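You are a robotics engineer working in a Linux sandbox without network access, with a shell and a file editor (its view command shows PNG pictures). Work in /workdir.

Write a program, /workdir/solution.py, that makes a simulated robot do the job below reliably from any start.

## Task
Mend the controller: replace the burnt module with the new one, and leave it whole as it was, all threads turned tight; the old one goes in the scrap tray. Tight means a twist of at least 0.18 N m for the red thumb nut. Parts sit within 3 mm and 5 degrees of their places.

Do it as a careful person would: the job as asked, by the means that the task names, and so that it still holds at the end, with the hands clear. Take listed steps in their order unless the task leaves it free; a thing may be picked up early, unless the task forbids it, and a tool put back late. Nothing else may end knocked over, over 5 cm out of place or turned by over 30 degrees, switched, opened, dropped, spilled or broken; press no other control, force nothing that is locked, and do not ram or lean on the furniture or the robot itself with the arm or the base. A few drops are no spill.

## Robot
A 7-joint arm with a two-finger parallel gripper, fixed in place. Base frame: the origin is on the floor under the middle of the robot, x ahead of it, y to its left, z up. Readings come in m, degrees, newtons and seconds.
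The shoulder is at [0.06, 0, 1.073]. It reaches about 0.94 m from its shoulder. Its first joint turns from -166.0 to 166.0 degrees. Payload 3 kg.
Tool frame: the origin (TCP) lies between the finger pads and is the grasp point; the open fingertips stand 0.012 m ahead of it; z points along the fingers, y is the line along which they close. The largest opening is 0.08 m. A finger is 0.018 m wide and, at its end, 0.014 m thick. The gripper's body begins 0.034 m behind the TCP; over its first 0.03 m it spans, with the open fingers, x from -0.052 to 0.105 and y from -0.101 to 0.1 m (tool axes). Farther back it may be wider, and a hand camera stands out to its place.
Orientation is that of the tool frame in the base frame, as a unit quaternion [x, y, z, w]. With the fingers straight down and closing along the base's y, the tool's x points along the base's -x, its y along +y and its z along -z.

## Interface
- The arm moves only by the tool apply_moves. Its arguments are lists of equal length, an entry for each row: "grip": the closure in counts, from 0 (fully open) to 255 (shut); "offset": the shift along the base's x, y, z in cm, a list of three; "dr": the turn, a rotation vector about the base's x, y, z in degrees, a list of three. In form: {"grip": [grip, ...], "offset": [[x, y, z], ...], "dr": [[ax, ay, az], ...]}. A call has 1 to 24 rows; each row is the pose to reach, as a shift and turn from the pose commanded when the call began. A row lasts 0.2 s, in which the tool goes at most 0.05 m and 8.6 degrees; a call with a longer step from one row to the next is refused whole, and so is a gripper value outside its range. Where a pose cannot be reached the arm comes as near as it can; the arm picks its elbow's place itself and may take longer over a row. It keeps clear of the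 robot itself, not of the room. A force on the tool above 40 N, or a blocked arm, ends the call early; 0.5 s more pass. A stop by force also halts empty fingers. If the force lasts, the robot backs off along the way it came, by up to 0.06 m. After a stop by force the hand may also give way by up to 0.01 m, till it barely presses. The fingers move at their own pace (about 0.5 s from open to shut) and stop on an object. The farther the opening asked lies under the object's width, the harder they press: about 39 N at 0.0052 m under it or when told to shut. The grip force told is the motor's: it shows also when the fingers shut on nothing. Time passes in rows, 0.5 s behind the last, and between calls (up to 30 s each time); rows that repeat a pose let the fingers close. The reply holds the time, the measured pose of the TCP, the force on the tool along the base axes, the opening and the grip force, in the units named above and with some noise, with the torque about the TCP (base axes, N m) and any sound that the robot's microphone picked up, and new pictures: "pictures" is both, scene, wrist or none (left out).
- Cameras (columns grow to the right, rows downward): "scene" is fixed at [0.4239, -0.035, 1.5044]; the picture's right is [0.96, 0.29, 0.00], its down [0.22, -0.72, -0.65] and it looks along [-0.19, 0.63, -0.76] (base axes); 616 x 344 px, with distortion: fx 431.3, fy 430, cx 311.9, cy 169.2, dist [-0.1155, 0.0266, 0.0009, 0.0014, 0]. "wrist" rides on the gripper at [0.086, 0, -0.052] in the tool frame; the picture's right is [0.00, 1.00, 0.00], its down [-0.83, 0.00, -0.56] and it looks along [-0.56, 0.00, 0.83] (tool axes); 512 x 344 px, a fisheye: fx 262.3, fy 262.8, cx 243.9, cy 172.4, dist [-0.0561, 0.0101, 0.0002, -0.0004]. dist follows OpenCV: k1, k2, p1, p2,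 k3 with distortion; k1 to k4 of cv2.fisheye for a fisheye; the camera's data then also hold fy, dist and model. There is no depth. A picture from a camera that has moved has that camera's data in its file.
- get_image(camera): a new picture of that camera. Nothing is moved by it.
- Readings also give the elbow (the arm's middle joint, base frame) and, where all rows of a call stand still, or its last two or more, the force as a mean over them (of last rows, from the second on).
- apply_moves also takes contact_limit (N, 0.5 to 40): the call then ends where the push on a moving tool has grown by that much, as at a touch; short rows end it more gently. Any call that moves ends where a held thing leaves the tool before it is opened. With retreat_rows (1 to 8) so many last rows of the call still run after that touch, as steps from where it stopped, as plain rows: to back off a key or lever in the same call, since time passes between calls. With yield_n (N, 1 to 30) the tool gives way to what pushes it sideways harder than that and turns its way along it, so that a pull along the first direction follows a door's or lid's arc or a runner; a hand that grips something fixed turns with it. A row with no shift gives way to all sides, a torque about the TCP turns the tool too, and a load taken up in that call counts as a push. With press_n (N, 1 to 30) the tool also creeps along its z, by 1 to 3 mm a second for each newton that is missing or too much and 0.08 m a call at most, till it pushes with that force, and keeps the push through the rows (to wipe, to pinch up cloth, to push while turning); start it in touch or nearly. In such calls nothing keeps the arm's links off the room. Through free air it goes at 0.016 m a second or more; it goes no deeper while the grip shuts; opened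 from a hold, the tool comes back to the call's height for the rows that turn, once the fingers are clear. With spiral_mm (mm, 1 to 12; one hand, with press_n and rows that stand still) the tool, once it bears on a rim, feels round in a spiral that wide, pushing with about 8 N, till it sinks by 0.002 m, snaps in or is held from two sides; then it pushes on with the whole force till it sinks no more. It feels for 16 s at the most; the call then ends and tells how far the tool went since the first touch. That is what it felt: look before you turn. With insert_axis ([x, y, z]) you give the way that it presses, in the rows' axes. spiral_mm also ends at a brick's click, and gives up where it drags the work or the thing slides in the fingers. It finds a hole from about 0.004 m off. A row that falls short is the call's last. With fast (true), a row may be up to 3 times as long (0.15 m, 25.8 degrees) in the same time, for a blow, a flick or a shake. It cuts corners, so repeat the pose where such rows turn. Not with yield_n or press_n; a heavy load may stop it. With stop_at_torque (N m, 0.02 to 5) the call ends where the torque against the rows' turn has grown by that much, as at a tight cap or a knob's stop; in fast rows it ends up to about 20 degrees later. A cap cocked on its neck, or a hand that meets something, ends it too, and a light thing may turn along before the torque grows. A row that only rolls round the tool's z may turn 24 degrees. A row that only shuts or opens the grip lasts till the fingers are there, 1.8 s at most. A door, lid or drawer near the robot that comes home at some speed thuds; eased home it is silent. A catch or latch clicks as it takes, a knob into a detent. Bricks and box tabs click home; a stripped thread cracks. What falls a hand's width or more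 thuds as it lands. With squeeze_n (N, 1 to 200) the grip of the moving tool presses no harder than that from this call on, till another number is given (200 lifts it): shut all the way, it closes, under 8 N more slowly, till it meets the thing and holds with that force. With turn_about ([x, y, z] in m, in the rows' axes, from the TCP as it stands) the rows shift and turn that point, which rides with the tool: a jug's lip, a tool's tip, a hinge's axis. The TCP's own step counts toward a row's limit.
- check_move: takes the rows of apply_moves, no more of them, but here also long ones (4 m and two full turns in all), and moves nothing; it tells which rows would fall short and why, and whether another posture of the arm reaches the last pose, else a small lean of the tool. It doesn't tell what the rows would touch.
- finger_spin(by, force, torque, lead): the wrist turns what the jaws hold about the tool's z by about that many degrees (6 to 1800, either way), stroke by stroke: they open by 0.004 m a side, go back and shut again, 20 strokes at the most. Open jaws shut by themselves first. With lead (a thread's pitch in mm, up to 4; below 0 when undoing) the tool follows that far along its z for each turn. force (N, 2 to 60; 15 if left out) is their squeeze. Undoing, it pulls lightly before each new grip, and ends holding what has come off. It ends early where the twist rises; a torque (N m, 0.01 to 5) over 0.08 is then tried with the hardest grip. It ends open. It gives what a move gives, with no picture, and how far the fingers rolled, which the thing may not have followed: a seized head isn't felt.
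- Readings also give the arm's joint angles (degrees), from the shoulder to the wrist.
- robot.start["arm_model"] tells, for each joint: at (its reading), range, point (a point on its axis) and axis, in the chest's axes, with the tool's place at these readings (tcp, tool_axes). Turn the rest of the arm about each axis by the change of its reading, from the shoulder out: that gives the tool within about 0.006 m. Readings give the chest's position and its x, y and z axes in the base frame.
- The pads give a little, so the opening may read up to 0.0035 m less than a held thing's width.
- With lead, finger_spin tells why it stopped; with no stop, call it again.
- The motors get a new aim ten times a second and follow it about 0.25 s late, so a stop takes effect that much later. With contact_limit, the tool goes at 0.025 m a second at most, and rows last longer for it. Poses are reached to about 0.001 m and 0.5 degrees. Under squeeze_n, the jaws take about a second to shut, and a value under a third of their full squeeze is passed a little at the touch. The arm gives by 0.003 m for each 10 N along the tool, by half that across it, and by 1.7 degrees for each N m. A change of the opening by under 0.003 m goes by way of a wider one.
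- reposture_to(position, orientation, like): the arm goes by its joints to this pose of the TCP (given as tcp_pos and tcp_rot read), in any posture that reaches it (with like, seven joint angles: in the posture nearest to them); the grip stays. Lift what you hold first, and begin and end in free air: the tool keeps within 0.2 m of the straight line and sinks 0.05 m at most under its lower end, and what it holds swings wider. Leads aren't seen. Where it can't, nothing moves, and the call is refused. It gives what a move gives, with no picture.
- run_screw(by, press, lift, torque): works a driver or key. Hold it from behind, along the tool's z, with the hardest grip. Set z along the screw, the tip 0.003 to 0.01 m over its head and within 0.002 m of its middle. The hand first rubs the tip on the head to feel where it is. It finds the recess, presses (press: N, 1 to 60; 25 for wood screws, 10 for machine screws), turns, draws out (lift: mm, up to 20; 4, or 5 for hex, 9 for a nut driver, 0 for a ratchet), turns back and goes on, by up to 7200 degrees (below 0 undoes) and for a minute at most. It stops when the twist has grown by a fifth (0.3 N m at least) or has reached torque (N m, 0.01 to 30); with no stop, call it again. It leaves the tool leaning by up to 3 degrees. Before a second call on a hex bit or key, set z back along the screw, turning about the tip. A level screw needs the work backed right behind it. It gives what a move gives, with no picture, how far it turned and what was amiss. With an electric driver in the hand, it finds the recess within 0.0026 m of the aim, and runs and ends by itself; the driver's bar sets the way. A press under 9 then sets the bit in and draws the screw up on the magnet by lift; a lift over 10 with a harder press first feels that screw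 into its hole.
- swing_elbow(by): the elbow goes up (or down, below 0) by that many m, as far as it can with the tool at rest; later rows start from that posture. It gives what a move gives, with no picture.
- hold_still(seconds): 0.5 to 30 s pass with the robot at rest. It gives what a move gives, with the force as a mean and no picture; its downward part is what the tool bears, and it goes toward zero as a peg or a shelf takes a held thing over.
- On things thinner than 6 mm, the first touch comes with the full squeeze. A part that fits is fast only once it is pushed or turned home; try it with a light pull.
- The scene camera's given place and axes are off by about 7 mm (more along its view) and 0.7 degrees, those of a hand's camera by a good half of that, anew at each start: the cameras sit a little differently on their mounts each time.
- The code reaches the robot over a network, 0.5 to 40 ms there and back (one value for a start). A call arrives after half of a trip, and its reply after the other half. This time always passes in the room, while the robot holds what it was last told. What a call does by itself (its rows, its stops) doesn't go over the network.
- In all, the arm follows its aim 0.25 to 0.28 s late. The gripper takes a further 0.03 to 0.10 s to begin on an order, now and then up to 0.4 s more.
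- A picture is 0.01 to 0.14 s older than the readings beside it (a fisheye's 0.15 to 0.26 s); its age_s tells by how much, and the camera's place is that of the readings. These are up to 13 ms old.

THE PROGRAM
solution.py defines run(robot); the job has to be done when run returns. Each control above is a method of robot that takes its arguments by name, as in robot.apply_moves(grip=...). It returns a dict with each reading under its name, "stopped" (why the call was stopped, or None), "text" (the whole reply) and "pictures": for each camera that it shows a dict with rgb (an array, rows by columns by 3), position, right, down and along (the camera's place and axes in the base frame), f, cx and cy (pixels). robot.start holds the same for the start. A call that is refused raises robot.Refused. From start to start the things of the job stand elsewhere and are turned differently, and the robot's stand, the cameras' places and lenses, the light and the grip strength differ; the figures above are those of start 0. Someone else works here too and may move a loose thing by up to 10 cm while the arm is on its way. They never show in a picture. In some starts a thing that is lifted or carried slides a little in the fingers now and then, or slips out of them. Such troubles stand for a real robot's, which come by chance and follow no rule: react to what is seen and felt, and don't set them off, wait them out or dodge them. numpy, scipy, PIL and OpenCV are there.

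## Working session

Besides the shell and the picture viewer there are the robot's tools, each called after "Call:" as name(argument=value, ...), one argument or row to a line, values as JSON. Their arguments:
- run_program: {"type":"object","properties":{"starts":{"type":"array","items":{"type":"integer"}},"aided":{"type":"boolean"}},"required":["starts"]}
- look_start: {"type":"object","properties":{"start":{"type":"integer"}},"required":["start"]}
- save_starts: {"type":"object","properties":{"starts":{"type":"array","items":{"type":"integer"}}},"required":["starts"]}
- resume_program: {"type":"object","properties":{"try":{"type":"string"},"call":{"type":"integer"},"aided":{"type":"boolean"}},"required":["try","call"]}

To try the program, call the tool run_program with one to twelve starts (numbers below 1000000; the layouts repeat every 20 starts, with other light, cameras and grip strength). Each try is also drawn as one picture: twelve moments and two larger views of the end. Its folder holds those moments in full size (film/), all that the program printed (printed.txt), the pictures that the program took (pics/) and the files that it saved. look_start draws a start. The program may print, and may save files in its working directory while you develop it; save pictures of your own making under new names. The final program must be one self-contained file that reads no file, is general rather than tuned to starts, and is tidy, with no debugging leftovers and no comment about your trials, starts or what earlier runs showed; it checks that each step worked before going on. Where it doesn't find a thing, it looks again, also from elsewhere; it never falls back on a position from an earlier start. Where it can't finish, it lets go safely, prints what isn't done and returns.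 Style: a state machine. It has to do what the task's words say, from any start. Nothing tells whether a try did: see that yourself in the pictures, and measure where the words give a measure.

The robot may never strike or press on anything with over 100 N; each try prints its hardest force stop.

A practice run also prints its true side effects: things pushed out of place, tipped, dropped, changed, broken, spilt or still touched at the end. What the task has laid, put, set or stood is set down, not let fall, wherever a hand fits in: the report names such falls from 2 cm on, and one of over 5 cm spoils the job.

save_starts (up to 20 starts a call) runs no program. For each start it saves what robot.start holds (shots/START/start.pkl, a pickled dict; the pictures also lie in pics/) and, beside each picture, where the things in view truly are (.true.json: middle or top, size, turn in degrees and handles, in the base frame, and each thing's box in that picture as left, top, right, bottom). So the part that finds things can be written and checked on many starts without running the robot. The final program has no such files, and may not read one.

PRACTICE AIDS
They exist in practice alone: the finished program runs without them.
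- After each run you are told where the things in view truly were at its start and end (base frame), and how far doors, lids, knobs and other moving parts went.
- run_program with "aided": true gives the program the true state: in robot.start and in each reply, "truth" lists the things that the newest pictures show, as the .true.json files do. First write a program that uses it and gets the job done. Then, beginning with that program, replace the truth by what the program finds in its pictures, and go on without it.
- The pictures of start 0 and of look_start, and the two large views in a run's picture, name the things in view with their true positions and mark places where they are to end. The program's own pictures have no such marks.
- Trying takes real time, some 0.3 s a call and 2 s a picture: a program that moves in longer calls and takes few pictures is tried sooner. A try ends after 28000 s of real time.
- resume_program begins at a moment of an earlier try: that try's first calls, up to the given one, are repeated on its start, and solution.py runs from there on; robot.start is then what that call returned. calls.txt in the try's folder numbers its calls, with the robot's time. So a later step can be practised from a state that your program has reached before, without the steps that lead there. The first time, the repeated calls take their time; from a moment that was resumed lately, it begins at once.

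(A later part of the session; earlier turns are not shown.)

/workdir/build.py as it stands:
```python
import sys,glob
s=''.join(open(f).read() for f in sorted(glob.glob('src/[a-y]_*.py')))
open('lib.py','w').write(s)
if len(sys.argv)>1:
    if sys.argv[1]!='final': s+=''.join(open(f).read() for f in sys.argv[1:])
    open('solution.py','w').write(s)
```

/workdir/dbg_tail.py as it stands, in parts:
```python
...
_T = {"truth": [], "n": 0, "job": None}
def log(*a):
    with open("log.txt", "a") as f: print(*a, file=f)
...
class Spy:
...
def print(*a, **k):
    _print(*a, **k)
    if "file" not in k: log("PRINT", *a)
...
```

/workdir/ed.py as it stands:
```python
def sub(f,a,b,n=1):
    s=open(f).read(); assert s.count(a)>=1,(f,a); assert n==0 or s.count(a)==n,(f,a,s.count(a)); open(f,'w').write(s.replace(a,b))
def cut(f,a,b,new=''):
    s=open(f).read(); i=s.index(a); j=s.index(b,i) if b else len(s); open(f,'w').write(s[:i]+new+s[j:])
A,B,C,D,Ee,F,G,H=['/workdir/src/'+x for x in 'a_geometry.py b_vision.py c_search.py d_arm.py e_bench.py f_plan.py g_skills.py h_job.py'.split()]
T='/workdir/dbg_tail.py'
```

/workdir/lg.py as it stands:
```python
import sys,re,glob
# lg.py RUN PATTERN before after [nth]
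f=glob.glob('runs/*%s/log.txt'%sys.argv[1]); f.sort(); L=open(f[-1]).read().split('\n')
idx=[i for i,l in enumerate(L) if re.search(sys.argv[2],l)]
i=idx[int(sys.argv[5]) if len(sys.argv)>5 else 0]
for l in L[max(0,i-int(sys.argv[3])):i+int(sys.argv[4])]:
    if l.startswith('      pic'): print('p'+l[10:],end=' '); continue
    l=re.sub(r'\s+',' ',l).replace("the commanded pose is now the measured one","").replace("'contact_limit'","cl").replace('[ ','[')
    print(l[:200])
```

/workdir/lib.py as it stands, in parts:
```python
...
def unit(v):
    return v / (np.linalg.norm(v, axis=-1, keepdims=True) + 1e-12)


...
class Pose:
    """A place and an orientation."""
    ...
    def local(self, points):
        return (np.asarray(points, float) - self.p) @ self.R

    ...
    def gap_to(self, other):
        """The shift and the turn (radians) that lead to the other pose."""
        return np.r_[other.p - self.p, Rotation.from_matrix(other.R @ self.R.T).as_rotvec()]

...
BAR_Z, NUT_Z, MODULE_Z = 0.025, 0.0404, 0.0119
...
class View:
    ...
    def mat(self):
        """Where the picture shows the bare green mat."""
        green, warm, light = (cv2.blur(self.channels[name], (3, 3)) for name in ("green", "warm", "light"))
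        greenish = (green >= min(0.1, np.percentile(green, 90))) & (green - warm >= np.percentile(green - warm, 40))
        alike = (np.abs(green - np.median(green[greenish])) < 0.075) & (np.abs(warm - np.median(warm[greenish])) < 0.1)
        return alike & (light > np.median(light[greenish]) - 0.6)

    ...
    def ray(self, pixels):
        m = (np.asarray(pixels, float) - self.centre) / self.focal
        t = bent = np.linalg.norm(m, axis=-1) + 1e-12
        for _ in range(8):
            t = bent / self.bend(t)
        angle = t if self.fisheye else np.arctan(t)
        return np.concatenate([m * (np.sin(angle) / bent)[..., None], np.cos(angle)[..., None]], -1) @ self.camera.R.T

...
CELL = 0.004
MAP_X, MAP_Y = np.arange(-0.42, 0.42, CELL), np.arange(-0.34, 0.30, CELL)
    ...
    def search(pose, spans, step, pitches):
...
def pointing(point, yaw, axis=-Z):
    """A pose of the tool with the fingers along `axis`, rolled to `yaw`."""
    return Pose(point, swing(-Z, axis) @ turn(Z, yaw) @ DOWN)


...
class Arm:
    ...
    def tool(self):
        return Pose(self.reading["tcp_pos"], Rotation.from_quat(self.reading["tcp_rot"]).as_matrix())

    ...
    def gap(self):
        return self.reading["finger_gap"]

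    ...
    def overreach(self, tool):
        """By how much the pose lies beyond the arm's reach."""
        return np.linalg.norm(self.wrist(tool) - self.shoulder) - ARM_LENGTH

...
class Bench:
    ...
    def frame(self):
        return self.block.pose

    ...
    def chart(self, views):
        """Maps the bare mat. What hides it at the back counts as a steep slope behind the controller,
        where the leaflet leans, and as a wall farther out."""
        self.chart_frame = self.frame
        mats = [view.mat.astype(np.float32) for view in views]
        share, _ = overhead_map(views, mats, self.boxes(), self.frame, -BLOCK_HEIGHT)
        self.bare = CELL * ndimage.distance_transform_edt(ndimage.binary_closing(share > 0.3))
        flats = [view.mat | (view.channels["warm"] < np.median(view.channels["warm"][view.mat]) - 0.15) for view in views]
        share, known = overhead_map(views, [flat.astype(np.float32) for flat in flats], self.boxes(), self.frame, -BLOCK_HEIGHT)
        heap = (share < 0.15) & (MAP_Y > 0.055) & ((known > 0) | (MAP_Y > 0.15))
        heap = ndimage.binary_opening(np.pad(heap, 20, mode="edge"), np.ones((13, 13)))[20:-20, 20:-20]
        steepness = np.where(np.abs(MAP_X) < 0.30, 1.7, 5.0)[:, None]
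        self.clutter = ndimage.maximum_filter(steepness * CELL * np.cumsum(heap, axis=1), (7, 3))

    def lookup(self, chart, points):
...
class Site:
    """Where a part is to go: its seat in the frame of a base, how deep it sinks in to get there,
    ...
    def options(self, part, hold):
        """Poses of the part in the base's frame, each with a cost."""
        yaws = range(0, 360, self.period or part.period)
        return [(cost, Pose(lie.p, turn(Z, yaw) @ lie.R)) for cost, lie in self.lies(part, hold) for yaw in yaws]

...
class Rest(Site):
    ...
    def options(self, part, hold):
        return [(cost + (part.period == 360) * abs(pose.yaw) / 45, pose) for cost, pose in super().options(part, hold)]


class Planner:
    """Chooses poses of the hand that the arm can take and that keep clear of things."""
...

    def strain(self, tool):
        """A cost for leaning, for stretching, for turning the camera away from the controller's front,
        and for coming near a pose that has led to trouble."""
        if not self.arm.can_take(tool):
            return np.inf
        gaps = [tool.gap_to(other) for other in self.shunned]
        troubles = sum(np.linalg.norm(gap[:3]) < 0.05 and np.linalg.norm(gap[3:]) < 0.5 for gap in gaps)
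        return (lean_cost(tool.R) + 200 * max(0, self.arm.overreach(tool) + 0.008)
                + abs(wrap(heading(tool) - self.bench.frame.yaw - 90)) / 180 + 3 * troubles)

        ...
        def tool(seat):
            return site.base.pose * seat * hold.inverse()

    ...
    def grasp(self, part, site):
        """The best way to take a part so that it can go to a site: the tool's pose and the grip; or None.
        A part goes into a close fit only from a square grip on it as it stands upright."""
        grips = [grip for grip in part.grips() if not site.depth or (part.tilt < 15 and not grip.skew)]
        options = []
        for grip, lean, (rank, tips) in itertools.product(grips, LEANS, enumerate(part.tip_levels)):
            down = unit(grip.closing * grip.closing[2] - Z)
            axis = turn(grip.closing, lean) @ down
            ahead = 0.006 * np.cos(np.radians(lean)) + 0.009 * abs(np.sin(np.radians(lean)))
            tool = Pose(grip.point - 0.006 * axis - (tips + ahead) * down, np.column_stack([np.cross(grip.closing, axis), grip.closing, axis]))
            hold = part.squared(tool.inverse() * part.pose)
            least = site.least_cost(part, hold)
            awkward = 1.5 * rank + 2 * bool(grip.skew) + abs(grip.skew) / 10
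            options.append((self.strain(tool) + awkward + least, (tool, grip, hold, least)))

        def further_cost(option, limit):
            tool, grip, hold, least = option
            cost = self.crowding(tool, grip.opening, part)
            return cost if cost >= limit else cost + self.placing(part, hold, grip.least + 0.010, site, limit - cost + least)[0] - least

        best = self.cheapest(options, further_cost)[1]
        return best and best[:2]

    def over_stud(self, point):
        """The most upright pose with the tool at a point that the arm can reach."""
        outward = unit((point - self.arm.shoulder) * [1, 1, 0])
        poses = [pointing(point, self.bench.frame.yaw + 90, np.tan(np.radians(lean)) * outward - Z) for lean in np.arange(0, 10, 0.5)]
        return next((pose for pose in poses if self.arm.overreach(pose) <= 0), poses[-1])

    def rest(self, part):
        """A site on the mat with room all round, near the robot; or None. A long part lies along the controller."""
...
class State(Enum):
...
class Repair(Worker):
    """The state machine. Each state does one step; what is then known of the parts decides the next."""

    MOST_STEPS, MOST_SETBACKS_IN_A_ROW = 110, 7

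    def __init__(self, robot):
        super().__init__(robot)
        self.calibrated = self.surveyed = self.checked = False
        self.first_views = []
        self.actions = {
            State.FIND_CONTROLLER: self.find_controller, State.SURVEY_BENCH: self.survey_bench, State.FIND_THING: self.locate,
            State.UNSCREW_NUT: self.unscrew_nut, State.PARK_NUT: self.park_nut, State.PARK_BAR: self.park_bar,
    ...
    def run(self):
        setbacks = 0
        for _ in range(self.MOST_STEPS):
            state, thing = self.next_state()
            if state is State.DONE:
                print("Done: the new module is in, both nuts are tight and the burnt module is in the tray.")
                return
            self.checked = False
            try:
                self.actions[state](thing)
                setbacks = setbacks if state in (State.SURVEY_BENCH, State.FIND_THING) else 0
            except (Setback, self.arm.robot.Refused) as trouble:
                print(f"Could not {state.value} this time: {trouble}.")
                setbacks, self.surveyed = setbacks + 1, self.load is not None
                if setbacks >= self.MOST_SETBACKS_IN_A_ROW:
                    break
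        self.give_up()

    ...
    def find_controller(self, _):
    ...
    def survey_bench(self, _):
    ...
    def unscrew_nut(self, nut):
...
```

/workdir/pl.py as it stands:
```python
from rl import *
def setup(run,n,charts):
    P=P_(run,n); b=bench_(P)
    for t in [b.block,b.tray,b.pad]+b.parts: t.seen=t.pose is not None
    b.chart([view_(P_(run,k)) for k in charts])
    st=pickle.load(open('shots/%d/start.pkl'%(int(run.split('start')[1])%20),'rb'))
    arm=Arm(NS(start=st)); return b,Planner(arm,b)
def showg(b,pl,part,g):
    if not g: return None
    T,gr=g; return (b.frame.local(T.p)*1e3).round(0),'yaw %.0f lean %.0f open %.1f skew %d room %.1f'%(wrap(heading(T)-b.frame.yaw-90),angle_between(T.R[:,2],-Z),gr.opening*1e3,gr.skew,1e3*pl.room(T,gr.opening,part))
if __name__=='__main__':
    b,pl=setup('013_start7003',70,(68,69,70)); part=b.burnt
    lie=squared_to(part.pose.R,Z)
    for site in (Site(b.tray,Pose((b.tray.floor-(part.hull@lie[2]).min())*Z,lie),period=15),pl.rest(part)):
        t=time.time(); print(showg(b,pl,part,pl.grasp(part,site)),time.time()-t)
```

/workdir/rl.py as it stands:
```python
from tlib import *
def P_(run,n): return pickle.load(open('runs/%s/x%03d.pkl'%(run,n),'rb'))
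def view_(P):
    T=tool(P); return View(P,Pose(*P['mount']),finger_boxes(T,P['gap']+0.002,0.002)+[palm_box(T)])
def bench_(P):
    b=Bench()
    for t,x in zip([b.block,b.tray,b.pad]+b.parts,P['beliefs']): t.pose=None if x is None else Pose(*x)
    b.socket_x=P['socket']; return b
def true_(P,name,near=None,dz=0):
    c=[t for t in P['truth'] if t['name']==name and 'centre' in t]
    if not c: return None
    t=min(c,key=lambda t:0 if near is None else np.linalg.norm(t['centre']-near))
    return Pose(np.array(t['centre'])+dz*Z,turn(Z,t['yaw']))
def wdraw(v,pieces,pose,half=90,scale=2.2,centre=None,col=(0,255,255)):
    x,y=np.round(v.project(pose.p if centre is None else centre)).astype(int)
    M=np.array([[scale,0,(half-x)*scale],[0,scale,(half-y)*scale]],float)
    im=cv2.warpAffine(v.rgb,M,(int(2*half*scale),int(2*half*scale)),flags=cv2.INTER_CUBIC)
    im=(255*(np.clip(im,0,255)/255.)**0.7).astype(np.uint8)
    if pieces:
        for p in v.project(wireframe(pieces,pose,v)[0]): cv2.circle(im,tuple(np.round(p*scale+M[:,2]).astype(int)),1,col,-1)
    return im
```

View /workdir/v/a.png

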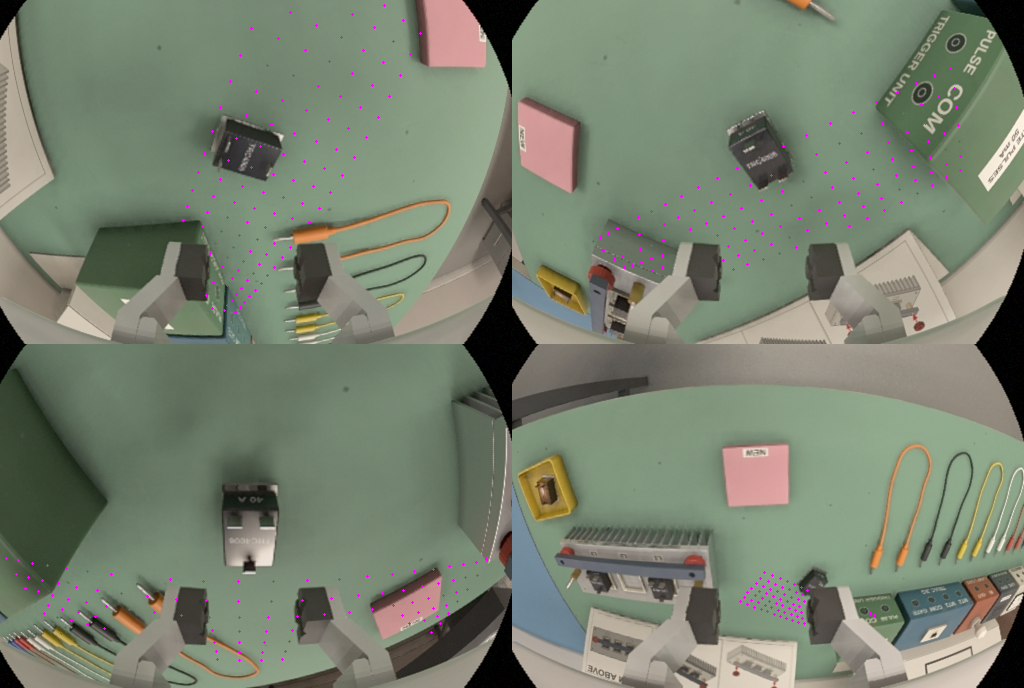

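View /workdir/v/b.png

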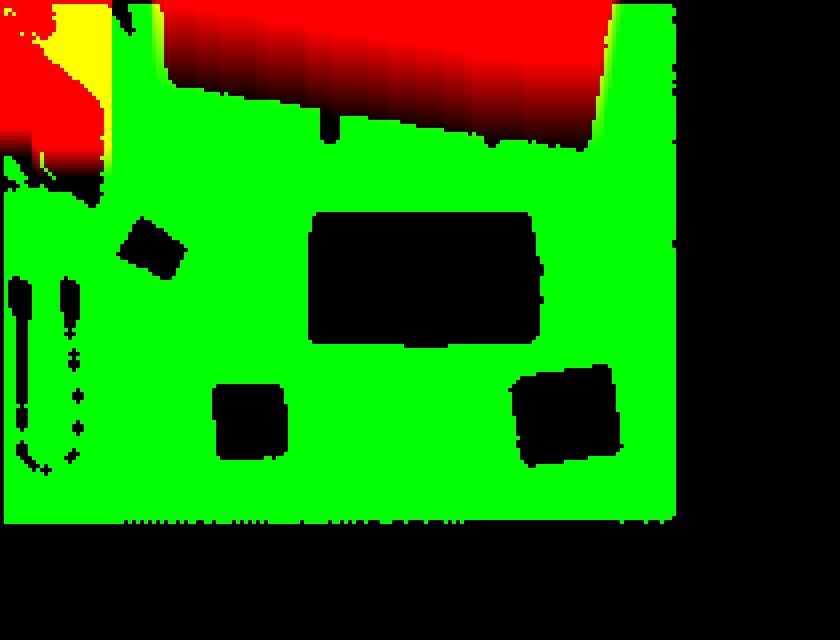

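```bash
cd /workdir; cat > z5.py <<'EOF'
from pl import *
run='018_start31010'
b=bench_(P_(run,67))
for n,px in ((67,(106,158)),(66,(366,108)),(66,(428,160)),(64,(198,222)),(64,(100,228))):
    v=view_(P_(run,n)); r=v.ray(px)
    print(n,px,[ (b.frame.local(v.camera.p+r*(b.level+h-v.camera.p[2])/r[2])*1e3).round(0) for h in (0,0.04,0.07)])
EOF
python z5.py; python lg.py 018_start30404 "UNSCREW" 0 75 0 | grep -v "^ apply.*{cl: 10}" | cut -c1-210 | head -70
```

```text
67 (106, 158) [array([-321.,   86.,  -45.]), array([-285.,   94.,   -5.]), array([-258.,   99.,   25.])]
66 (366, 108) [array([-318.,   90.,  -45.]), array([-319.,   64.,   -5.]), array([-320.,   45.,   25.])]
66 (428, 160) [array([-322.,  176.,  -45.]), array([-322.,  128.,   -5.]), array([-322.,   92.,   25.])]
64 (198, 222) [array([-322.,   89.,  -45.]), array([-283.,   72.,   -5.]), array([-254.,   60.,   25.])]
64 (100, 228) [array([-321.,  196.,  -45.]), array([-282.,  152.,   -5.]), array([-253.,  119.,   25.])]
STATE t=74 UNSCREW_NUT thumb nut
 apply t=77 [-97.9 -0. 130.8] yaw -0.1 lean 0.1 F [0.2, -0.7, 0.1] gap 79.9/0 q7 -30 
p16  apply t=81 [-98.3 -0.3 131. ] yaw 79.9 lean 0.2 F [0.0, -0.1, 0.3] gap 79.9/0 q7 -104 
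p17  refit 0.82 [230.3 100.3 0.2] [0.6 -0.3 -0.1] -0.16
 recognise 1.38 thumb nut at [-98.6 0.1 40. ] yaw 2.1 tilt 0.0 (2 views, 0.1s)
 inspect True thumb nut at [-98.6 0.1 40. ] yaw 2.1 tilt 0.0
 apply t=84 [-97.7 -0.1 90.7] yaw 0.2 lean 0.2 F [-0.5, -0.9, 0.3] gap 79.9/0 q7 -30 
 apply t=85 [-97.7 -0.1 90.7] yaw 0.2 lean 0.2 F [0.2, 0.1, 0.1] gap 40.0/0 q7 -30 
p18  refit 0.86 [25.4 25.4 9.2] [0.3 0. 0. ] -0.04
 apply t=87 [-97.4 -0.6 66.1] yaw 0.2 lean 0.1 F [-0.2, -0.4, -0.8] gap 40.0/0 q7 -30 {cl: 6} 
 apply t=89 [-97.2 -0.3 45.9] yaw 0.2 lean 0.2 F [-0.3, -0.3, 0.4] gap 40.0/0 q7 -30 {cl: 6} 
 finge t=155 [-98.9 0. 48. ] yaw 179.7 lean 0.5 F [0.0, 0.1, 0.2] gap 38.9/0 q7 -184 {'by': -1800, 'lead': -1.0, 'force': 20} fingers rolled: -900.0 | strokes: 6
 finge t=226 [-98.3 0.2 50.7] yaw -170.4 lean 0.8 F [0.6, 0.4, -0.5] gap 39.1/0 q7 -193 {'by': -1800, 'lead': -1.0, 'force': 20} fingers rolled: -910.0 | strokes: 6
 finge t=256 [-98.7 -0.1 57.3] yaw -170.3 lean 0.8 F [-0.5, -0.4, 0.6] gap 24.9/20 q7 -193 {'by': -1800, 'lead': -1.0, 'force': 20} fingers rolled: -360.0 | strokes: 3 | stopped: it has come off its t
p19  in hand 0.80 shift [0.8 -0.5 -1. ] pitch 0.5 thumb nut at [-99.4 0.6 52.7] yaw 2.1 tilt 0.7
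 apply t=259 [-99.1 -0.7 81.6] yaw -170.3 lean 0.8 F [-0.4, 0.5, 0.2] gap 25.0/33 q7 -194 {cl: 12} 
p20  in hand 0.82 shift [0.3 -0.2 -0. ] pitch 0.0 thumb nut at [-100.1 0.2 77. ] yaw 2.1 tilt 0.7
 hold [-0. 0. 4.6] thumb nut at [-99.2 -0.7 76.9] yaw 2.1 tilt 0.5
STATE t=259 PARK_NUT thumb nut
 apply t=264 [-97.2 -28.9 81.6] yaw 32.4 lean 0.4 F [0.7, -0.5, 0.3] gap 25.0/34 q7 -49 
 apply t=267 [-98.2 -35. 45.4] yaw -7.0 lean 0.4 F [-0.6, -0.5, -0.4] gap 25.0/33 q7 -12 
p21  in hand 0.77 shift [1. 1. 0.] pitch 0.0 thumb nut at [-98.9 -36.7 40.8] yaw 165.4 tilt 0.3
 hold [-0. 0. 4.6] thumb nut at [-98.2 -35. 40.7] yaw 165.4 tilt 0.2
 refit 1.00 [230.3 100.3 0.2] [-1. -0. 0.] 0.01
 apply t=270 [-97.7 -34.8 21. ] yaw -6.9 lean 0.5 F [-0.4, -0.4, 0.2] gap 25.0/33 q7 -12 {cl: 8} 
p22  refit 0.81 [230.3 100.3 0.2] [0.1 -0.2 -0. ] -0.24
 apply t=271 [-97.6 -35.1 16.4] yaw -6.7 lean 0.5 F [0.0, -0.2, 0.0] gap 25.0/34 q7 -12 {cl: 3.5} stopped in row 5: the force on the tool changed by as much as was asked; the commanded pose now lies o
 apply t=272 [-97.6 -35.1 16.4] yaw -7.3 lean 0.4 F [0.0, 0.2, -0.1] gap 33.5/0 q7 -11 
 release thumb nut at [-97.6 -35.1 11.7] yaw 165.7 tilt 0.2
 apply t=274 [-98.1 -35.2 38.1] yaw -7.3 lean 0.4 F [0.8, -0.5, 1.0] gap 33.5/0 q7 -12 
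 apply t=275 [-97.5 -35.6 58.3] yaw -7.3 lean 0.5 F [-0.4, 0.4, -0.5] gap 33.5/0 q7 -12 
STATE t=275 FIND_THING thumb nut
 apply t=276 [-98.5 -35.4 101.7] yaw -0.5 lean 0.3 F [0.4, 0.8, -0.1] gap 33.5/0 q7 -19 
p23  apply t=279 [-98.2 -35.4 101.8] yaw -80.3 lean 0.1 F [0.0, -0.9, 0.4] gap 33.5/0 q7 55 
p24  refit 0.96 [230.3 100.3 0.2] [0. 0.8 -0. ] 0.49
 recognise 1.41 thumb nut at [-98.6 -36. 10.3] yaw 163.9 tilt 0.0 (2 views, 0.1s)
 inspect True thumb nut at [-98.6 -36. 10.3] yaw 163.9 tilt 0.0
STATE t=279 UNSCREW_NUT thumb nut
 apply t=283 [85.4 -15.3 129.9] yaw -0.5 lean 0.1 F [0.3, 0.4, -0.2] gap 33.5/0 q7 -34 
p25  apply t=286 [85.6 -15.1 130. ] yaw 79.6 lean 0.3 F [-0.1, 0.0, 0.3] gap 33.5/0 q7 -111 
p26  refit 0.97 [230.3 100.3 0.2] [-0.9 -0.5 -0.1] -0.09
 recognise 1.39 thumb nut at [98.6 -0.1 40.3] yaw 14.8 tilt 0.0 (2 views, 0.1s)
 inspect True thumb nut at [98.6 -0.1 40.3] yaw 14.8 tilt 0.0
 apply t=289 [93.5 -5. 89.5] yaw -0.3 lean 2.4 F [0.2, -0.3, 0.1] gap 33.5/0 q7 -34 
 apply t=290 [93.6 -5. 89.5] yaw -0.3 lean 2.4 F [-0.8, 0.1, -0.2] gap 39.7/0 q7 -34 
p27  refit 0.95 [25.4 25.4 9.2] [-0. -0.1 0. ] 0.02
 apply t=293 [97.2 -0.5 64.8] yaw -0.3 lean 2.4 F [0.9, 0.0, -0.6] gap 39.7/0 q7 -35 {cl: 6} 
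 apply t=295 [97.6 0.2 45.3] yaw -0.3 lean 2.4 F [0.8, 0.5, -0.2] gap 39.7/0 q7 -35 {cl: 6} 
 finge t=360 [98.8 -7. 49.8] yaw 160.5 lean 2.4 F [-0.5, -0.3, -0.7] gap 39.8/0 q7 -192 {'by': -1800, 'lead': -1.0, 'force': 20} fingers rolled: -880.0 | strokes: 6
 finge t=434 [98.5 -10.7 53.6] yaw 161.4 lean 2.0 F [0.0, 0.4, -0.1] gap 39.4/0 q7 -193 {'by': -1800, 'lead': -1.0, 'force': 20} fingers rolled: -900.0 | strokes: 6
 apply t=435 [98.3 -10.6 50.4] yaw 161.4 lean 2.1 F [0.1, -0.2, 0.1] gap 39.4/0 q7 -193 {cl: 6} 
 finge t=479 [98.2 -10.4 58.1] yaw 162.1 lean 2.1 F [-0.4, -0.8, 0.8] gap 24.6/20 q7 -194 {'by': -1800, 'lead': -1.0, 'force': 20} fingers rolled: -540.0 | strokes: 4 | stopped: it has come off its th
p28  in hand 0.78 shift [0.2 -0.8 -1.3] pitch 3.0 thumb nut at [97.5 -9.9 54.4] yaw 14.7 tilt 3.0
 apply t=482 [98.4 -10.7 82.7] yaw 162.1 lean 2.1 F [-0.7, 0.1, -0.7] gap 24.4/34 q7 -194 {cl: 12} 
p29  in hand 0.78 shift [-0.3 0.3 0.5] pitch 1.0 thumb nut at [97.9 -10.5 78.5] yaw 14.7 tilt 4.0
 hold [-0.1 0. 3.8] thumb nut at [98.3 -10.7 79. ] yaw 14.8 tilt 0.3
STATE t=482 PARK_NUT thumb nut
 apply t=487 [98.2 -35.3 81.3] yaw 12.5 lean 2.1 F [0.6, -0.1, -1.0] gap 24.4/33 q7 -49 
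 apply t=488 [98.2 -35.4 44. ] yaw 12.6 lean 2.0 F [-0.7, 0.2, -0.4] gap 24.4/34 q7 -49 
```

```bash
cd /workdir; python - <<'EOF'
from ed import *
sub(Ee,'''        """Maps the bare mat. What hides it at the back counts as a steep slope behind the controller,
        where the leaflet leans, and as a wall farther out."""''','''        """Maps the bare mat. What hides it at the back counts as a steep slope behind the controller,
        where the leaflet leans. The far back corners, where gear of the mat's own colour may stand, count as walls."""''')
sub(Ee,'''        steepness = np.where(np.abs(MAP_X) < 0.30, 1.7, 5.0)[:, None]
        self.clutter = ndimage.maximum_filter(steepness * CELL * np.cumsum(heap, axis=1), (7, 3))
''','''        slopes = np.where(np.abs(MAP_X)[:, None] < 0.31, 1.7 * heap, 5.0 * (heap | (MAP_Y > 0.07)))
        self.clutter = ndimage.maximum_filter(CELL * np.cumsum(slopes, axis=1), (7, 3))
''')
sub(F,'''    def strain(self, tool):
''','''    def troubles(self, tool):
        """How often a pose like this one has led to trouble in the present step."""
        gaps = [tool.gap_to(other) for other in self.shunned]
        return sum(np.linalg.norm(gap[:3]) < 0.03 and np.linalg.norm(gap[3:]) < 0.5 for gap in gaps)

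    def strain(self, tool):
''')
sub(F,'''        gaps = [tool.gap_to(other) for other in self.shunned]
        troubles = sum(np.linalg.norm(gap[:3]) < 0.05 and np.linalg.norm(gap[3:]) < 0.5 for gap in gaps)
''','')
sub(F,'+ 3 * troubles)','+ 8 * self.troubles(tool))')
sub(F,'''        A part goes into a close fit only from a square grip on it as it stands upright."""''','''        A part goes into a close fit only from a square grip on it as it stands upright,
        and a grip that has led to trouble serves only for bringing it to a rest."""''')
sub(F,'''            options.append((self.strain(tool) + awkward + least, (tool, grip, hold, least)))
''','''            if isinstance(site, Rest) or not self.troubles(tool):
                options.append((self.strain(tool) + awkward + least, (tool, grip, hold, least)))
''')
sub(H,'''                setbacks = setbacks if state in (State.SURVEY_BENCH, State.FIND_THING) else 0
''','''                if state not in (State.SURVEY_BENCH, State.FIND_THING):
                    setbacks, self.planner.shunned = 0, []
''')
sub(H,'= 110, 7','= 130, 10')
EOF
python build.py; cat > z6.py <<'EOF'
from pl import *
b,pl=setup('018_start31010',67,(68,69,70)); part=b.new
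site=Site(b.block, Pose([b.socket_x, 0, MODULE_Z]), 0.005); rest=pl.rest(part)
print('rest',rest.seat.p)
for k in range(4):
    g=pl.grasp(part,site); kind='direct'
    if not g: g=pl.grasp(part,rest); kind='rest'
    print(kind,showg(b,pl,part,g)); pl.shunned.append(g[0])
EOF
python z6.py; grep -n "finger_spin" runs/018_start30404/calls.txt | head -12; head -5 runs/018_start30404/calls.txt
```

```text
rest [-0.02 -0.16 -0.04]
rest (array([-253.,   36.,  -24.]), 'yaw 60 lean 0 open 45.0 skew 0 room 8.9')
rest (array([-253.,   35.,  -24.]), 'yaw 174 lean 3 open 47.3 skew 24 room 5.2')
rest (array([-253.,   35.,  -24.]), 'yaw -6 lean 3 open 47.3 skew 24 room 5.2')
rest (array([-253.,   36.,  -24.]), 'yaw 60 lean 0 open 45.0 skew 0 room 8.9')
43:43 154.9 s finger_spin
44:44 226.1 s finger_spin
45:45 256.4 s finger_spin
71:71 360.0 s finger_spin
72:72 434.0 s finger_spin
74:74 478.8 s finger_spin
291:291 863.4 s finger_spin
293:293 924.5 s finger_spin
295:295 960.2 s finger_spin
349:349 1090.3 s finger_spin
351:351 1150.6 s finger_spin
353:353 1184.6 s finger_spin
1 0.0 s get_image
2 4.4 s apply_moves
3 4.5 s get_image
4 7.7 s apply_moves
5 7.8 s get_image
```

```bash
cd /workdir; cat > exp2_tail.py <<'EOF'

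import os, re
_START = int(re.search(r"start(\d+)", os.getcwd()).group(1))
_MARGIN = [0.0, 0.004, 0.008, 0.013, -0.003, 0.02][_START // 20 % 6]
def _over(self, point):
    outward = unit((point - self.arm.shoulder) * [1, 1, 0])
    poses = [pointing(point, self.bench.frame.yaw + 90, np.tan(np.radians(lean)) * outward - Z) for lean in np.arange(0, 14, 0.5)]
    return next((pose for pose in poses if self.arm.overreach(pose) <= -_MARGIN), poses[-1])
Planner.over_stud = _over
def run(robot):
    job = _T["job"] = Repair(Spy(robot))
    job.find_controller(None); job.survey_bench(None)
    log("MARGIN", _MARGIN)
    job.unscrew_nut(job.bench.nuts[1])
    print(_MARGIN, job.arm.reading["joint angles"])
EOF
python build.py dbg_tail.py exp2_tail.py
```

```text
(no output)
```

Call:
run_program(
  starts=[48004,48024,48044,48064,48084,48104],
  aided=true,
)

```text
start 48004: the program ran to its end; ended at 257 s after 39 calls; force stops 0; side effects: switch nut2 is still touched; picture: runs/019_start48004/film.png
truly, at the start (base frame, m): power module middle [0.43, 0.625, 0.799], turned 0.0 degrees; new module middle [0.341, 0.514, 0.766], turned -176.0 degrees; power module middle [0.53, 0.625, 0.799], turned 0.0 degrees; clamp bar middle [0.48, 0.625, 0.81], turned 0.0 degrees; red thumb nut middle [0.382, 0.625, 0.822], turned 0.0 degrees; red thumb nut middle [0.578, 0.625, 0.822], turned 0.0 degrees; burnt module middle [0.48, 0.625, 0.799], turned 0.0 degrees; scrap tray top [0.543, 0.484, 0.744], turned -114.0 degrees; orange lead middle [0.11, 0.521, 0.743]; black lead middle [0.012, 0.517, 0.743]; orange plug middle [0.086, 0.626, 0.746], turned 0.0 degrees; orange plug middle [0.134, 0.626, 0.746], turned 0.0 degrees; black plug middle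 [0.036, 0.622, 0.746], turned 0.0 degrees; black plug middle [-0.012, 0.622, 0.746], turned 0.0 degrees; pink foam pad middle [0.309, 0.529, 0.746], turned 5.0 degrees; yellow plug middle [-0.061, 0.626, 0.746], turned 0.0 degrees
truly, at the end (base frame, m): power module middle [0.43, 0.624, 0.799], turned -1.0 degrees; new module middle [0.341, 0.514, 0.766], turned -176.0 degrees; power module middle [0.53, 0.622, 0.799], turned -1.0 degrees; clamp bar middle [0.48, 0.623, 0.81], turned -1.0 degrees; red thumb nut middle [0.382, 0.625, 0.822], turned -1.0 degrees; red thumb nut middle [0.576, 0.62, 0.859], turned 166.0 degrees; burnt module middle [0.48, 0.623, 0.799], turned -1.0 degrees; scrap tray top [0.543, 0.484, 0.744], turned -114.0 degrees; heater controller block middle [0.48, 0.623, 0.782], turned -1.0 degrees; scrap tray middle [0.543, 0.484, 0.752], turned -114.0 degrees; leaflet middle [0.457, 0.858, 0.873], turned -7.0 degrees; pink foam pad middle [0.309, 0.529, 0.746], turned 5.0 degrees
0.0 [38.0, 69.4, 28.3, 42.6, -26.0, 70.4, -184.9]

start 48024: the program ran to its end; ended at 266 s after 42 calls; force stops 0; side effects: switch nut2 is still touched; picture: runs/019_start48024/film.png
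truly, at the start (base frame, m): power module middle [0.43, 0.625, 0.799], turned 0.0 degrees; new module middle [0.341, 0.514, 0.766], turned -176.0 degrees; power module middle [0.53, 0.625, 0.799], turned 0.0 degrees; clamp bar middle [0.48, 0.625, 0.81], turned 0.0 degrees; red thumb nut middle [0.382, 0.625, 0.822], turned 0.0 degrees; red thumb nut middle [0.578, 0.625, 0.822], turned 0.0 degrees; burnt module middle [0.48, 0.625, 0.799], turned 0.0 degrees; scrap tray top [0.543, 0.484, 0.744], turned -115.0 degrees; black lead middle [0.012, 0.517, 0.743]; black plug middle [-0.012, 0.622, 0.746], turned 0.0 degrees; yellow plug middle [-0.061, 0.626, 0.746], turned 0.0 degrees; black plug middle [0.036, 0.622, 0.746], turned 0.0 degrees; orange lead middle [0.11, 0.521, 0.743]; orange plug middle [0.086, 0.626, 0.746], turned 0.0 degrees; orange plug middle [0.134, 0.626, 0.746], turned 0.0 degrees
truly, at the end (base frame, m): power module middle [0.43, 0.624, 0.799], turned -1.0 degrees; new module middle [0.341, 0.514, 0.766], turned -176.0 degrees; power module middle [0.53, 0.622, 0.799], turned -1.0 degrees; clamp bar middle [0.48, 0.623, 0.81], turned -1.0 degrees; red thumb nut middle [0.382, 0.625, 0.822], turned -1.0 degrees; red thumb nut middle [0.577, 0.621, 0.873], turned 147.0 degrees; burnt module middle [0.48, 0.623, 0.799], turned -1.0 degrees; scrap tray top [0.543, 0.484, 0.744], turned -115.0 degrees; heater controller block middle [0.48, 0.623, 0.782], turned -1.0 degrees; scrap tray middle [0.543, 0.484, 0.752], turned -115.0 degrees; leaflet middle [0.458, 0.858, 0.873], turned -7.0 degrees; pink foam pad middle [0.31, 0.528, 0.746], turned 5.0 degrees
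0.004 [34.8, 66.3, 31.8, 48.8, -29.4, 67.3, -192.7]

start 48044: the program ran to its end; ended at 349 s after 42 calls; force stops 0; side effects: switch nut2 is still touched; picture: runs/019_start48044/film.png
truly, at the start (base frame, m): power module middle [0.43, 0.625, 0.799], turned 0.0 degrees; new module middle [0.341, 0.514, 0.766], turned -176.0 degrees; power module middle [0.53, 0.625, 0.799], turned 0.0 degrees; clamp bar middle [0.48, 0.625, 0.81], turned 0.0 degrees; red thumb nut middle [0.382, 0.625, 0.822], turned 0.0 degrees; red thumb nut middle [0.578, 0.625, 0.822], turned 0.0 degrees; burnt module middle [0.48, 0.625, 0.799], turned 0.0 degrees; scrap tray top [0.543, 0.484, 0.744], turned -115.0 degrees; black lead middle [0.012, 0.517, 0.743]; black plug middle [-0.012, 0.622, 0.746], turned 0.0 degrees; yellow plug middle [-0.061, 0.626, 0.746], turned 0.0 degrees; black plug middle [0.036, 0.622, 0.746], turned 0.0 degrees; orange lead middle [0.11, 0.521, 0.743]; orange plug middle [0.086, 0.626, 0.746], turned 0.0 degrees; orange plug middle [0.134, 0.626, 0.746], turned 0.0 degrees
truly, at the end (base frame, m): power module middle [0.43, 0.624, 0.799], turned -1.0 degrees; new module middle [0.341, 0.514, 0.766], turned -176.0 degrees; power module middle [0.53, 0.622, 0.799], turned -1.0 degrees; clamp bar middle [0.48, 0.623, 0.81], turned -1.0 degrees; red thumb nut middle [0.382, 0.624, 0.822], turned -1.0 degrees; red thumb nut middle [0.577, 0.621, 0.858], turned 178.0 degrees; burnt module middle [0.48, 0.623, 0.799], turned -1.0 degrees; scrap tray top [0.543, 0.484, 0.744], turned -115.0 degrees; heater controller block middle [0.48, 0.623, 0.782], turned -1.0 degrees; scrap tray middle [0.543, 0.484, 0.752],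 turned -115.0 degrees; leaflet middle [0.458, 0.858, 0.873], turned -7.0 degrees; pink foam pad middle [0.31, 0.528, 0.746], turned 5.0 degrees
0.008 [35.4, 68.6, 32.4, 46.2, -30.3, 68.0, -194.0]

start 48064: the program ran to its end; ended at 309 s after 40 calls; force stops 0; side effects: switch nut2 is still touched; picture: runs/019_start48064/film.png
truly, at the start (base frame, m): power module middle [0.43, 0.625, 0.799], turned 0.0 degrees; new module middle [0.341, 0.514, 0.766], turned -176.0 degrees; power module middle [0.53, 0.625, 0.799], turned 0.0 degrees; clamp bar middle [0.48, 0.625, 0.81], turned 0.0 degrees; red thumb nut middle [0.382, 0.625, 0.822], turned 0.0 degrees; red thumb nut middle [0.578, 0.625, 0.822], turned 0.0 degrees; burnt module middle [0.48, 0.625, 0.799], turned 0.0 degrees; scrap tray top [0.543, 0.484, 0.744], turned -115.0 degrees; black lead middle [0.012, 0.517, 0.743]; orange lead middle [0.11, 0.521, 0.743]; black plug middle [-0.012, 0.622, 0.746], turned 0.0 degrees; yellow plug middle [-0.061, 0.626, 0.746], turned 0.0 degrees; black plug middle [0.036, 0.622, 0.746], turned 0.0 degrees; orange plug middle [0.086, 0.626, 0.746], turned 0.0 degrees; orange plug middle [0.134, 0.626, 0.746], turned 0.0 degrees
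truly, at the end (base frame, m): power module middle [0.429, 0.624, 0.799], turned 0.0 degrees; new module middle [0.341, 0.514, 0.766], turned -176.0 degrees; power module middle [0.529, 0.623, 0.799], turned 0.0 degrees; clamp bar middle [0.479, 0.624, 0.81], turned 0.0 degrees; red thumb nut middle [0.381, 0.625, 0.822], turned 0.0 degrees; red thumb nut middle [0.577, 0.622, 0.857], turned -4.0 degrees; burnt module middle [0.479, 0.624, 0.799], turned 0.0 degrees; scrap tray top [0.543, 0.484, 0.744], turned -115.0 degrees; heater controller block middle [0.479, 0.624, 0.782], turned 0.0 degrees; scrap tray middle [0.543, 0.484, 0.752], turned -115.0 degrees; leaflet middle [0.458, 0.858, 0.873], turned -7.0 degrees; pink foam pad middle [0.31, 0.528, 0.746], turned 5.0 degrees
0.013 [32.4, 66.2, 34.1, 53.6, -32.9, 61.8, -191.0]

start 48084: the program ran to its end; ended at 264 s after 38 calls; force stops 0; side effects: switch nut2 is still touched; picture: runs/019_start48084/film.png
truly, at the start (base frame, m): power module middle [0.43, 0.625, 0.799], turned 0.0 degrees; new module middle [0.341, 0.514, 0.766], turned -176.0 degrees; power module middle [0.53, 0.625, 0.799], turned 0.0 degrees; clamp bar middle [0.48, 0.625, 0.81], turned 0.0 degrees; red thumb nut middle [0.382, 0.625, 0.822], turned 0.0 degrees; red thumb nut middle [0.578, 0.625, 0.822], turned 0.0 degrees; burnt module middle [0.48, 0.625, 0.799], turned 0.0 degrees; scrap tray top [0.543, 0.484, 0.744], turned -115.0 degrees; scrap tray middle [0.543, 0.484, 0.752], turned -115.0 degrees; pink foam pad middle [0.31, 0.528, 0.746], turned 5.0 degrees
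truly, at the end (base frame, m): power module middle [0.431, 0.622, 0.799], turned -2.0 degrees; new module middle [0.341, 0.514, 0.766], turned -176.0 degrees; power module middle [0.53, 0.619, 0.799], turned -2.0 degrees; clamp bar middle [0.481, 0.621, 0.81], turned -2.0 degrees; red thumb nut middle [0.383, 0.624, 0.822], turned -2.0 degrees; red thumb nut middle [0.578, 0.617, 0.859], turned 147.0 degrees; burnt module middle [0.481, 0.621, 0.799], turned -2.0 degrees; scrap tray top [0.543, 0.484, 0.744], turned -115.0 degrees; heater controller block middle [0.481, 0.621, 0.782], turned -2.0 degrees; scrap tray middle [0.543, 0.484, 0.752], turned -115.0 degrees; leaflet middle [0.458, 0.858, 0.873], turned -7.0 degrees; pink foam pad middle [0.31, 0.528, 0.746], turned 5.0 degrees
-0.003 [36.1, 68.1, 30.5, 46.2, -28.9, 68.8, -194.0]

start 48104: the program ran to its end; ended at 263 s after 39 calls; force stops 0; side effects: switch nut2 is still touched; picture: runs/019_start48104/film.png
truly, at the start (base frame, m): power module middle [0.43, 0.625, 0.799], turned 0.0 degrees; new module middle [0.341, 0.514, 0.766], turned -176.0 degrees; power module middle [0.53, 0.625, 0.799], turned 0.0 degrees; clamp bar middle [0.48, 0.625, 0.81], turned 0.0 degrees; red thumb nut middle [0.382, 0.625, 0.822], turned 0.0 degrees; red thumb nut middle [0.578, 0.625, 0.822], turned 0.0 degrees; burnt module middle [0.48, 0.625, 0.799], turned 0.0 degrees; scrap tray top [0.543, 0.484, 0.744], turned -114.0 degrees; orange lead middle [0.11, 0.521, 0.743]; pink foam pad middle [0.309, 0.529, 0.746], turned 5.0 degrees; black lead middle [0.012, 0.517, 0.743]; orange plug middle [0.134, 0.626, 0.746], turned 0.0 degrees; orange plug middle [0.086, 0.626,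 0.746], turned 0.0 degrees; black plug middle [0.036, 0.622, 0.746], turned 0.0 degrees; black plug middle [-0.012, 0.622, 0.746], turned 0.0 degrees; yellow plug middle [-0.061, 0.626, 0.746], turned 0.0 degrees
truly, at the end (base frame, m): power module middle [0.43, 0.624, 0.799], turned -1.0 degrees; new module middle [0.341, 0.514, 0.766], turned -176.0 degrees; power module middle [0.53, 0.623, 0.799], turned -1.0 degrees; clamp bar middle [0.48, 0.624, 0.81], turned -1.0 degrees; red thumb nut middle [0.382, 0.625, 0.822], turned -1.0 degrees; red thumb nut middle [0.577, 0.621, 0.859], turned 175.0 degrees; burnt module middle [0.48, 0.624, 0.799], turned -1.0 degrees; scrap tray top [0.543, 0.484, 0.744], turned -114.0 degrees; heater controller block middle [0.48, 0.624, 0.782], turned -1.0 degrees; scrap tray middle [0.543, 0.484, 0.752], turned -114.0 degrees; leaflet middle [0.457, 0.858, 0.873], turned -7.0 degrees; pink foam pad middle [0.309, 0.529, 0.746], turned 5.0 degrees
0.02 [29.7, 64.8, 36.6, 57.9, -35.0, 58.5, -188.2]
```

```bash
cd /workdir; for d in runs/019*; do grep -h "MARGIN\|finge" $d/log.txt | sed 's/  */ /g; s/{.*}//' | cut -c1-150; done
```

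```text
MARGIN 0.0
 finge t=137 [97.7 -3.4 49.2] yaw 151.4 lean 2.7 F [0.0, 1.5, 0.9] gap 39.9/0 q7 -184  fingers rolled: -870.0 | strokes: 6
 finge t=209 [98.2 -4.9 53.4] yaw 161.8 lean 2.7 F [-0.7, 0.6, -0.2] gap 38.8/0 q7 -194  fingers rolled: -910.0 | strokes: 6
 finge t=254 [97.5 -4.5 58.3] yaw 151.9 lean 2.8 F [-0.4, -0.2, -0.2] gap 24.1/19 q7 -185  fingers rolled: -530.0 | strokes: 4 | stopped: it has come 
MARGIN 0.004
 finge t=142 [97.4 -1.9 50.8] yaw 161.0 lean 4.2 F [-0.4, 0.1, 0.1] gap 39.1/0 q7 -191  fingers rolled: -880.0 | strokes: 6
 finge t=216 [97.6 -2.7 54.3] yaw 161.3 lean 4.1 F [0.3, 0.3, -0.2] gap 39.7/0 q7 -193  fingers rolled: -900.0 | strokes: 6
 finge t=261 [96. -5.4 56.6] yaw 161.5 lean 4.1 F [0.1, 0.8, 0.3] gap 24.8/20 q7 -193  fingers rolled: -540.0 | strokes: 4 | stopped: it has come off 
MARGIN 0.008
 finge t=141 [97. -0.1 51.3] yaw 160.7 lean 4.7 F [-0.6, 0.1, -0.6] gap 39.4/0 q7 -190  fingers rolled: -880.0 | strokes: 6
 finge t=214 [96.5 -2.2 54.8] yaw 161.4 lean 4.9 F [0.0, 0.0, -0.5] gap 38.1/0 q7 -192  fingers rolled: -900.0 | strokes: 6
 finge t=288 [97.2 -3.1 57.5] yaw 162.1 lean 4.8 F [-1.1, -0.3, -0.1] gap 38.3/0 q7 -193  fingers rolled: -900.0 | strokes: 6
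 finge t=346 [97.6 -3.2 61.9] yaw 162.6 lean 3.9 F [0.9, 0.4, 0.4] gap 24.2/20 q7 -194  fingers rolled: -720.0 | strokes: 5 | stopped: it has come off
MARGIN 0.013
 finge t=140 [98.3 -0.6 51.5] yaw 160.7 lean 6.3 F [-0.2, 0.5, -0.2] gap 39.4/0 q7 -190  fingers rolled: -880.0 | strokes: 6
 finge t=213 [98.1 -2.1 57.2] yaw 161.3 lean 6.3 F [-0.5, 0.2, 0.2] gap 38.2/0 q7 -190  fingers rolled: -900.0 | strokes: 6
 finge t=288 [98. -2.3 57.8] yaw 162.1 lean 6.5 F [0.9, -0.3, 0.1] gap 38.5/0 q7 -191  fingers rolled: -900.0 | strokes: 6
 finge t=307 [97. -3.2 55.6] yaw 162.1 lean 6.5 F [-0.1, -0.2, 0.2] gap 24.6/19 q7 -191  fingers rolled: -180.0 | strokes: 2 | stopped: it has come of
MARGIN -0.003
 finge t=140 [98.1 -4.2 48.8] yaw 151.2 lean 2.9 F [0.3, -0.5, 1.0] gap 39.1/0 q7 -184  fingers rolled: -870.0 | strokes: 6
 finge t=216 [98. -6.8 51.7] yaw 161.8 lean 2.8 F [-0.8, -0.1, 0.5] gap 38.8/0 q7 -194  fingers rolled: -910.0 | strokes: 6
 finge t=262 [97.7 -9.4 60.2] yaw 162.4 lean 2.6 F [0.2, 1.1, 0.0] gap 24.3/17 q7 -194  fingers rolled: -540.0 | strokes: 4 | stopped: it has come off
MARGIN 0.02
 finge t=140 [97.8 -1.1 52.6] yaw 160.4 lean 8.5 F [0.1, -0.1, 0.4] gap 39.4/0 q7 -188  fingers rolled: -880.0 | strokes: 6
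 finge t=214 [98. -2. 53.8] yaw 160.8 lean 8.7 F [0.0, 0.5, 0.1] gap 38.5/0 q7 -188  fingers rolled: -900.0 | strokes: 6
 finge t=260 [96.3 -5.6 58.7] yaw 160.6 lean 8.5 F [0.0, 0.4, 0.1] gap 24.5/17 q7 -188  fingers rolled: -540.0 | strokes: 4 | stopped: it has come off
```

```bash
cd /workdir; python - <<'EOF'
from ed import *
sub(F,'if self.arm.overreach(pose) <= 0), poses[-1])','if self.arm.overreach(pose) <= -0.004), poses[-1])')
sub(F,'that the arm can reach."""','that the arm reaches with a little to spare."""')
EOF
python build.py; python lg.py 018_start30505 "slipped" 12 400 0 | grep -v "^ apply.*{cl: 10}" | awk 'NR<=14 || /STATE|grasp|inspect .* new|release|hold/' | grep -v "thumb\|clamp" | cut -c1-190 | head -50
```

```text
 apply t=648 [-257.8 -47.8 -25.6] yaw 66.0 lean 0.4 F [0.4, 0.4, 0.1] gap 35.2/0 q7 -15 {cl: 6} 
 apply t=651 [-257.8 -48. -24.5] yaw 66.0 lean 0.2 F [0.1, 0.7, 0.0] gap 25.2/35 q7 -15 
p66  in hand 0.55 shift [-0.3 -0.2 -1. ] pitch 0.5 new module at [-257.6 -47.8 -32.2] yaw -114.0 tilt 0.5
 apply t=654 [-256.2 -47.8 0.1] yaw 66.0 lean 0.2 F [-0.2, 0.3, -0.3] gap 25.2/35 q7 -15 {cl: 12} 
p67  in hand 0.57 shift [0. 0. 0.3] pitch 0.0 new module at [-256.1 -47.6 -7.8] yaw -114.0 tilt 0.5
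 hold [0.3 0. 8.7] new module at [-255.9 -48. -8.5] yaw -114.0 tilt 0.0
 apply t=657 [-250.8 -47.7 86. ] yaw 68.0 lean 0.3 F [3.7, -1.0, 0.0] gap 0.0/26 q7 -18 stopped in row 8: the held thing left the tool; 
 apply t=658 [-253.2 -49.1 85.9] yaw 68.0 lean 0.3 F [-0.1, 0.3, 0.3] gap 20.0/0 q7 -18 
PRINT Could not fit the new module this time: the new module slipped out of the fingers.
STATE t=658 SURVEY_BENCH None
 apply t=662 [168.3 -155.8 175.4] yaw -0.3 lean 4.2 F [-0.4, 0.1, -0.2] gap 20.0/0 q7 4 
p68  apply t=664 [-3.2 -54.7 172.6] yaw -0.2 lean 4.2 F [0.0, 0.4, 0.1] gap 20.0/0 q7 26 
p69  apply t=667 [-174.3 -153.2 176.1] yaw -0.2 lean 4.2 F [0.7, -0.3, -0.4] gap 20.0/0 q7 45 
p70  refit 0.93 [230.3 100.3 0.2] [0.2 0.1 0.1] -0.10
STATE t=667 FIND_THING new module
 inspect False new module at [-244.6 -24.3 -26. ] yaw -81.7 tilt 83.9
 inspect True new module at [-235. -18.2 -29.5] yaw -97.5 tilt 94.0
STATE t=725 FIT_MODULE new module
 inspect True new module at [-234.8 -18.4 -28.8] yaw -98.4 tilt 93.7
 grasp new module Site None 0.0s
p89  grasp new module Rest (array([-232.2, -13.6, -20.7]), 'yaw 152 lean 14 open 0.053 room 7.4', 'skew', 0) 1.8s
 hold [-4.1 0. 8.8] new module at [-234.5 -19.3 -5.1] yaw -118.6 tilt 93.7
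 hold [-4.1 0. 8.8] new module at [-57. -140.6 2.7] yaw 30.3 tilt 41.7
 release new module at [-59.9 -141.1 -27. ] yaw 30.3 tilt 41.7
STATE t=786 FIND_THING new module
 inspect True new module at [-65.4 -144.9 -32.7] yaw 29.9 tilt 0.0
STATE t=798 FIT_MODULE new module
 inspect True new module at [-65.7 -144.9 -33. ] yaw -150.2 tilt 0.0
 grasp new module Site (array([-65.7, -144.9, -24.5]), 'yaw 30 lean 0 open 0.035 room 8.5', 'skew', 0) 0.1s
 hold [0.6 -0. 8.5] new module at [-66. -146.2 -9. ] yaw -150.1 tilt 0.2
 hold [0.6 -0. 8.5] new module at [0. -0.5 47.3] yaw -0.2 tilt 0.3
 release new module at [-0.7 1.4 14. ] yaw -0.1 tilt 0.4
STATE t=850 FIND_THING new module
 inspect True new module at [0.1 -0.2 11.9] yaw 0.1 tilt 0.0
STATE t=1134 FIND_THING controller
```

```bash
cd /workdir; cp -r src src_020; python build.py dbg_tail.py drop_tail.py
```

```text
(no output)
```

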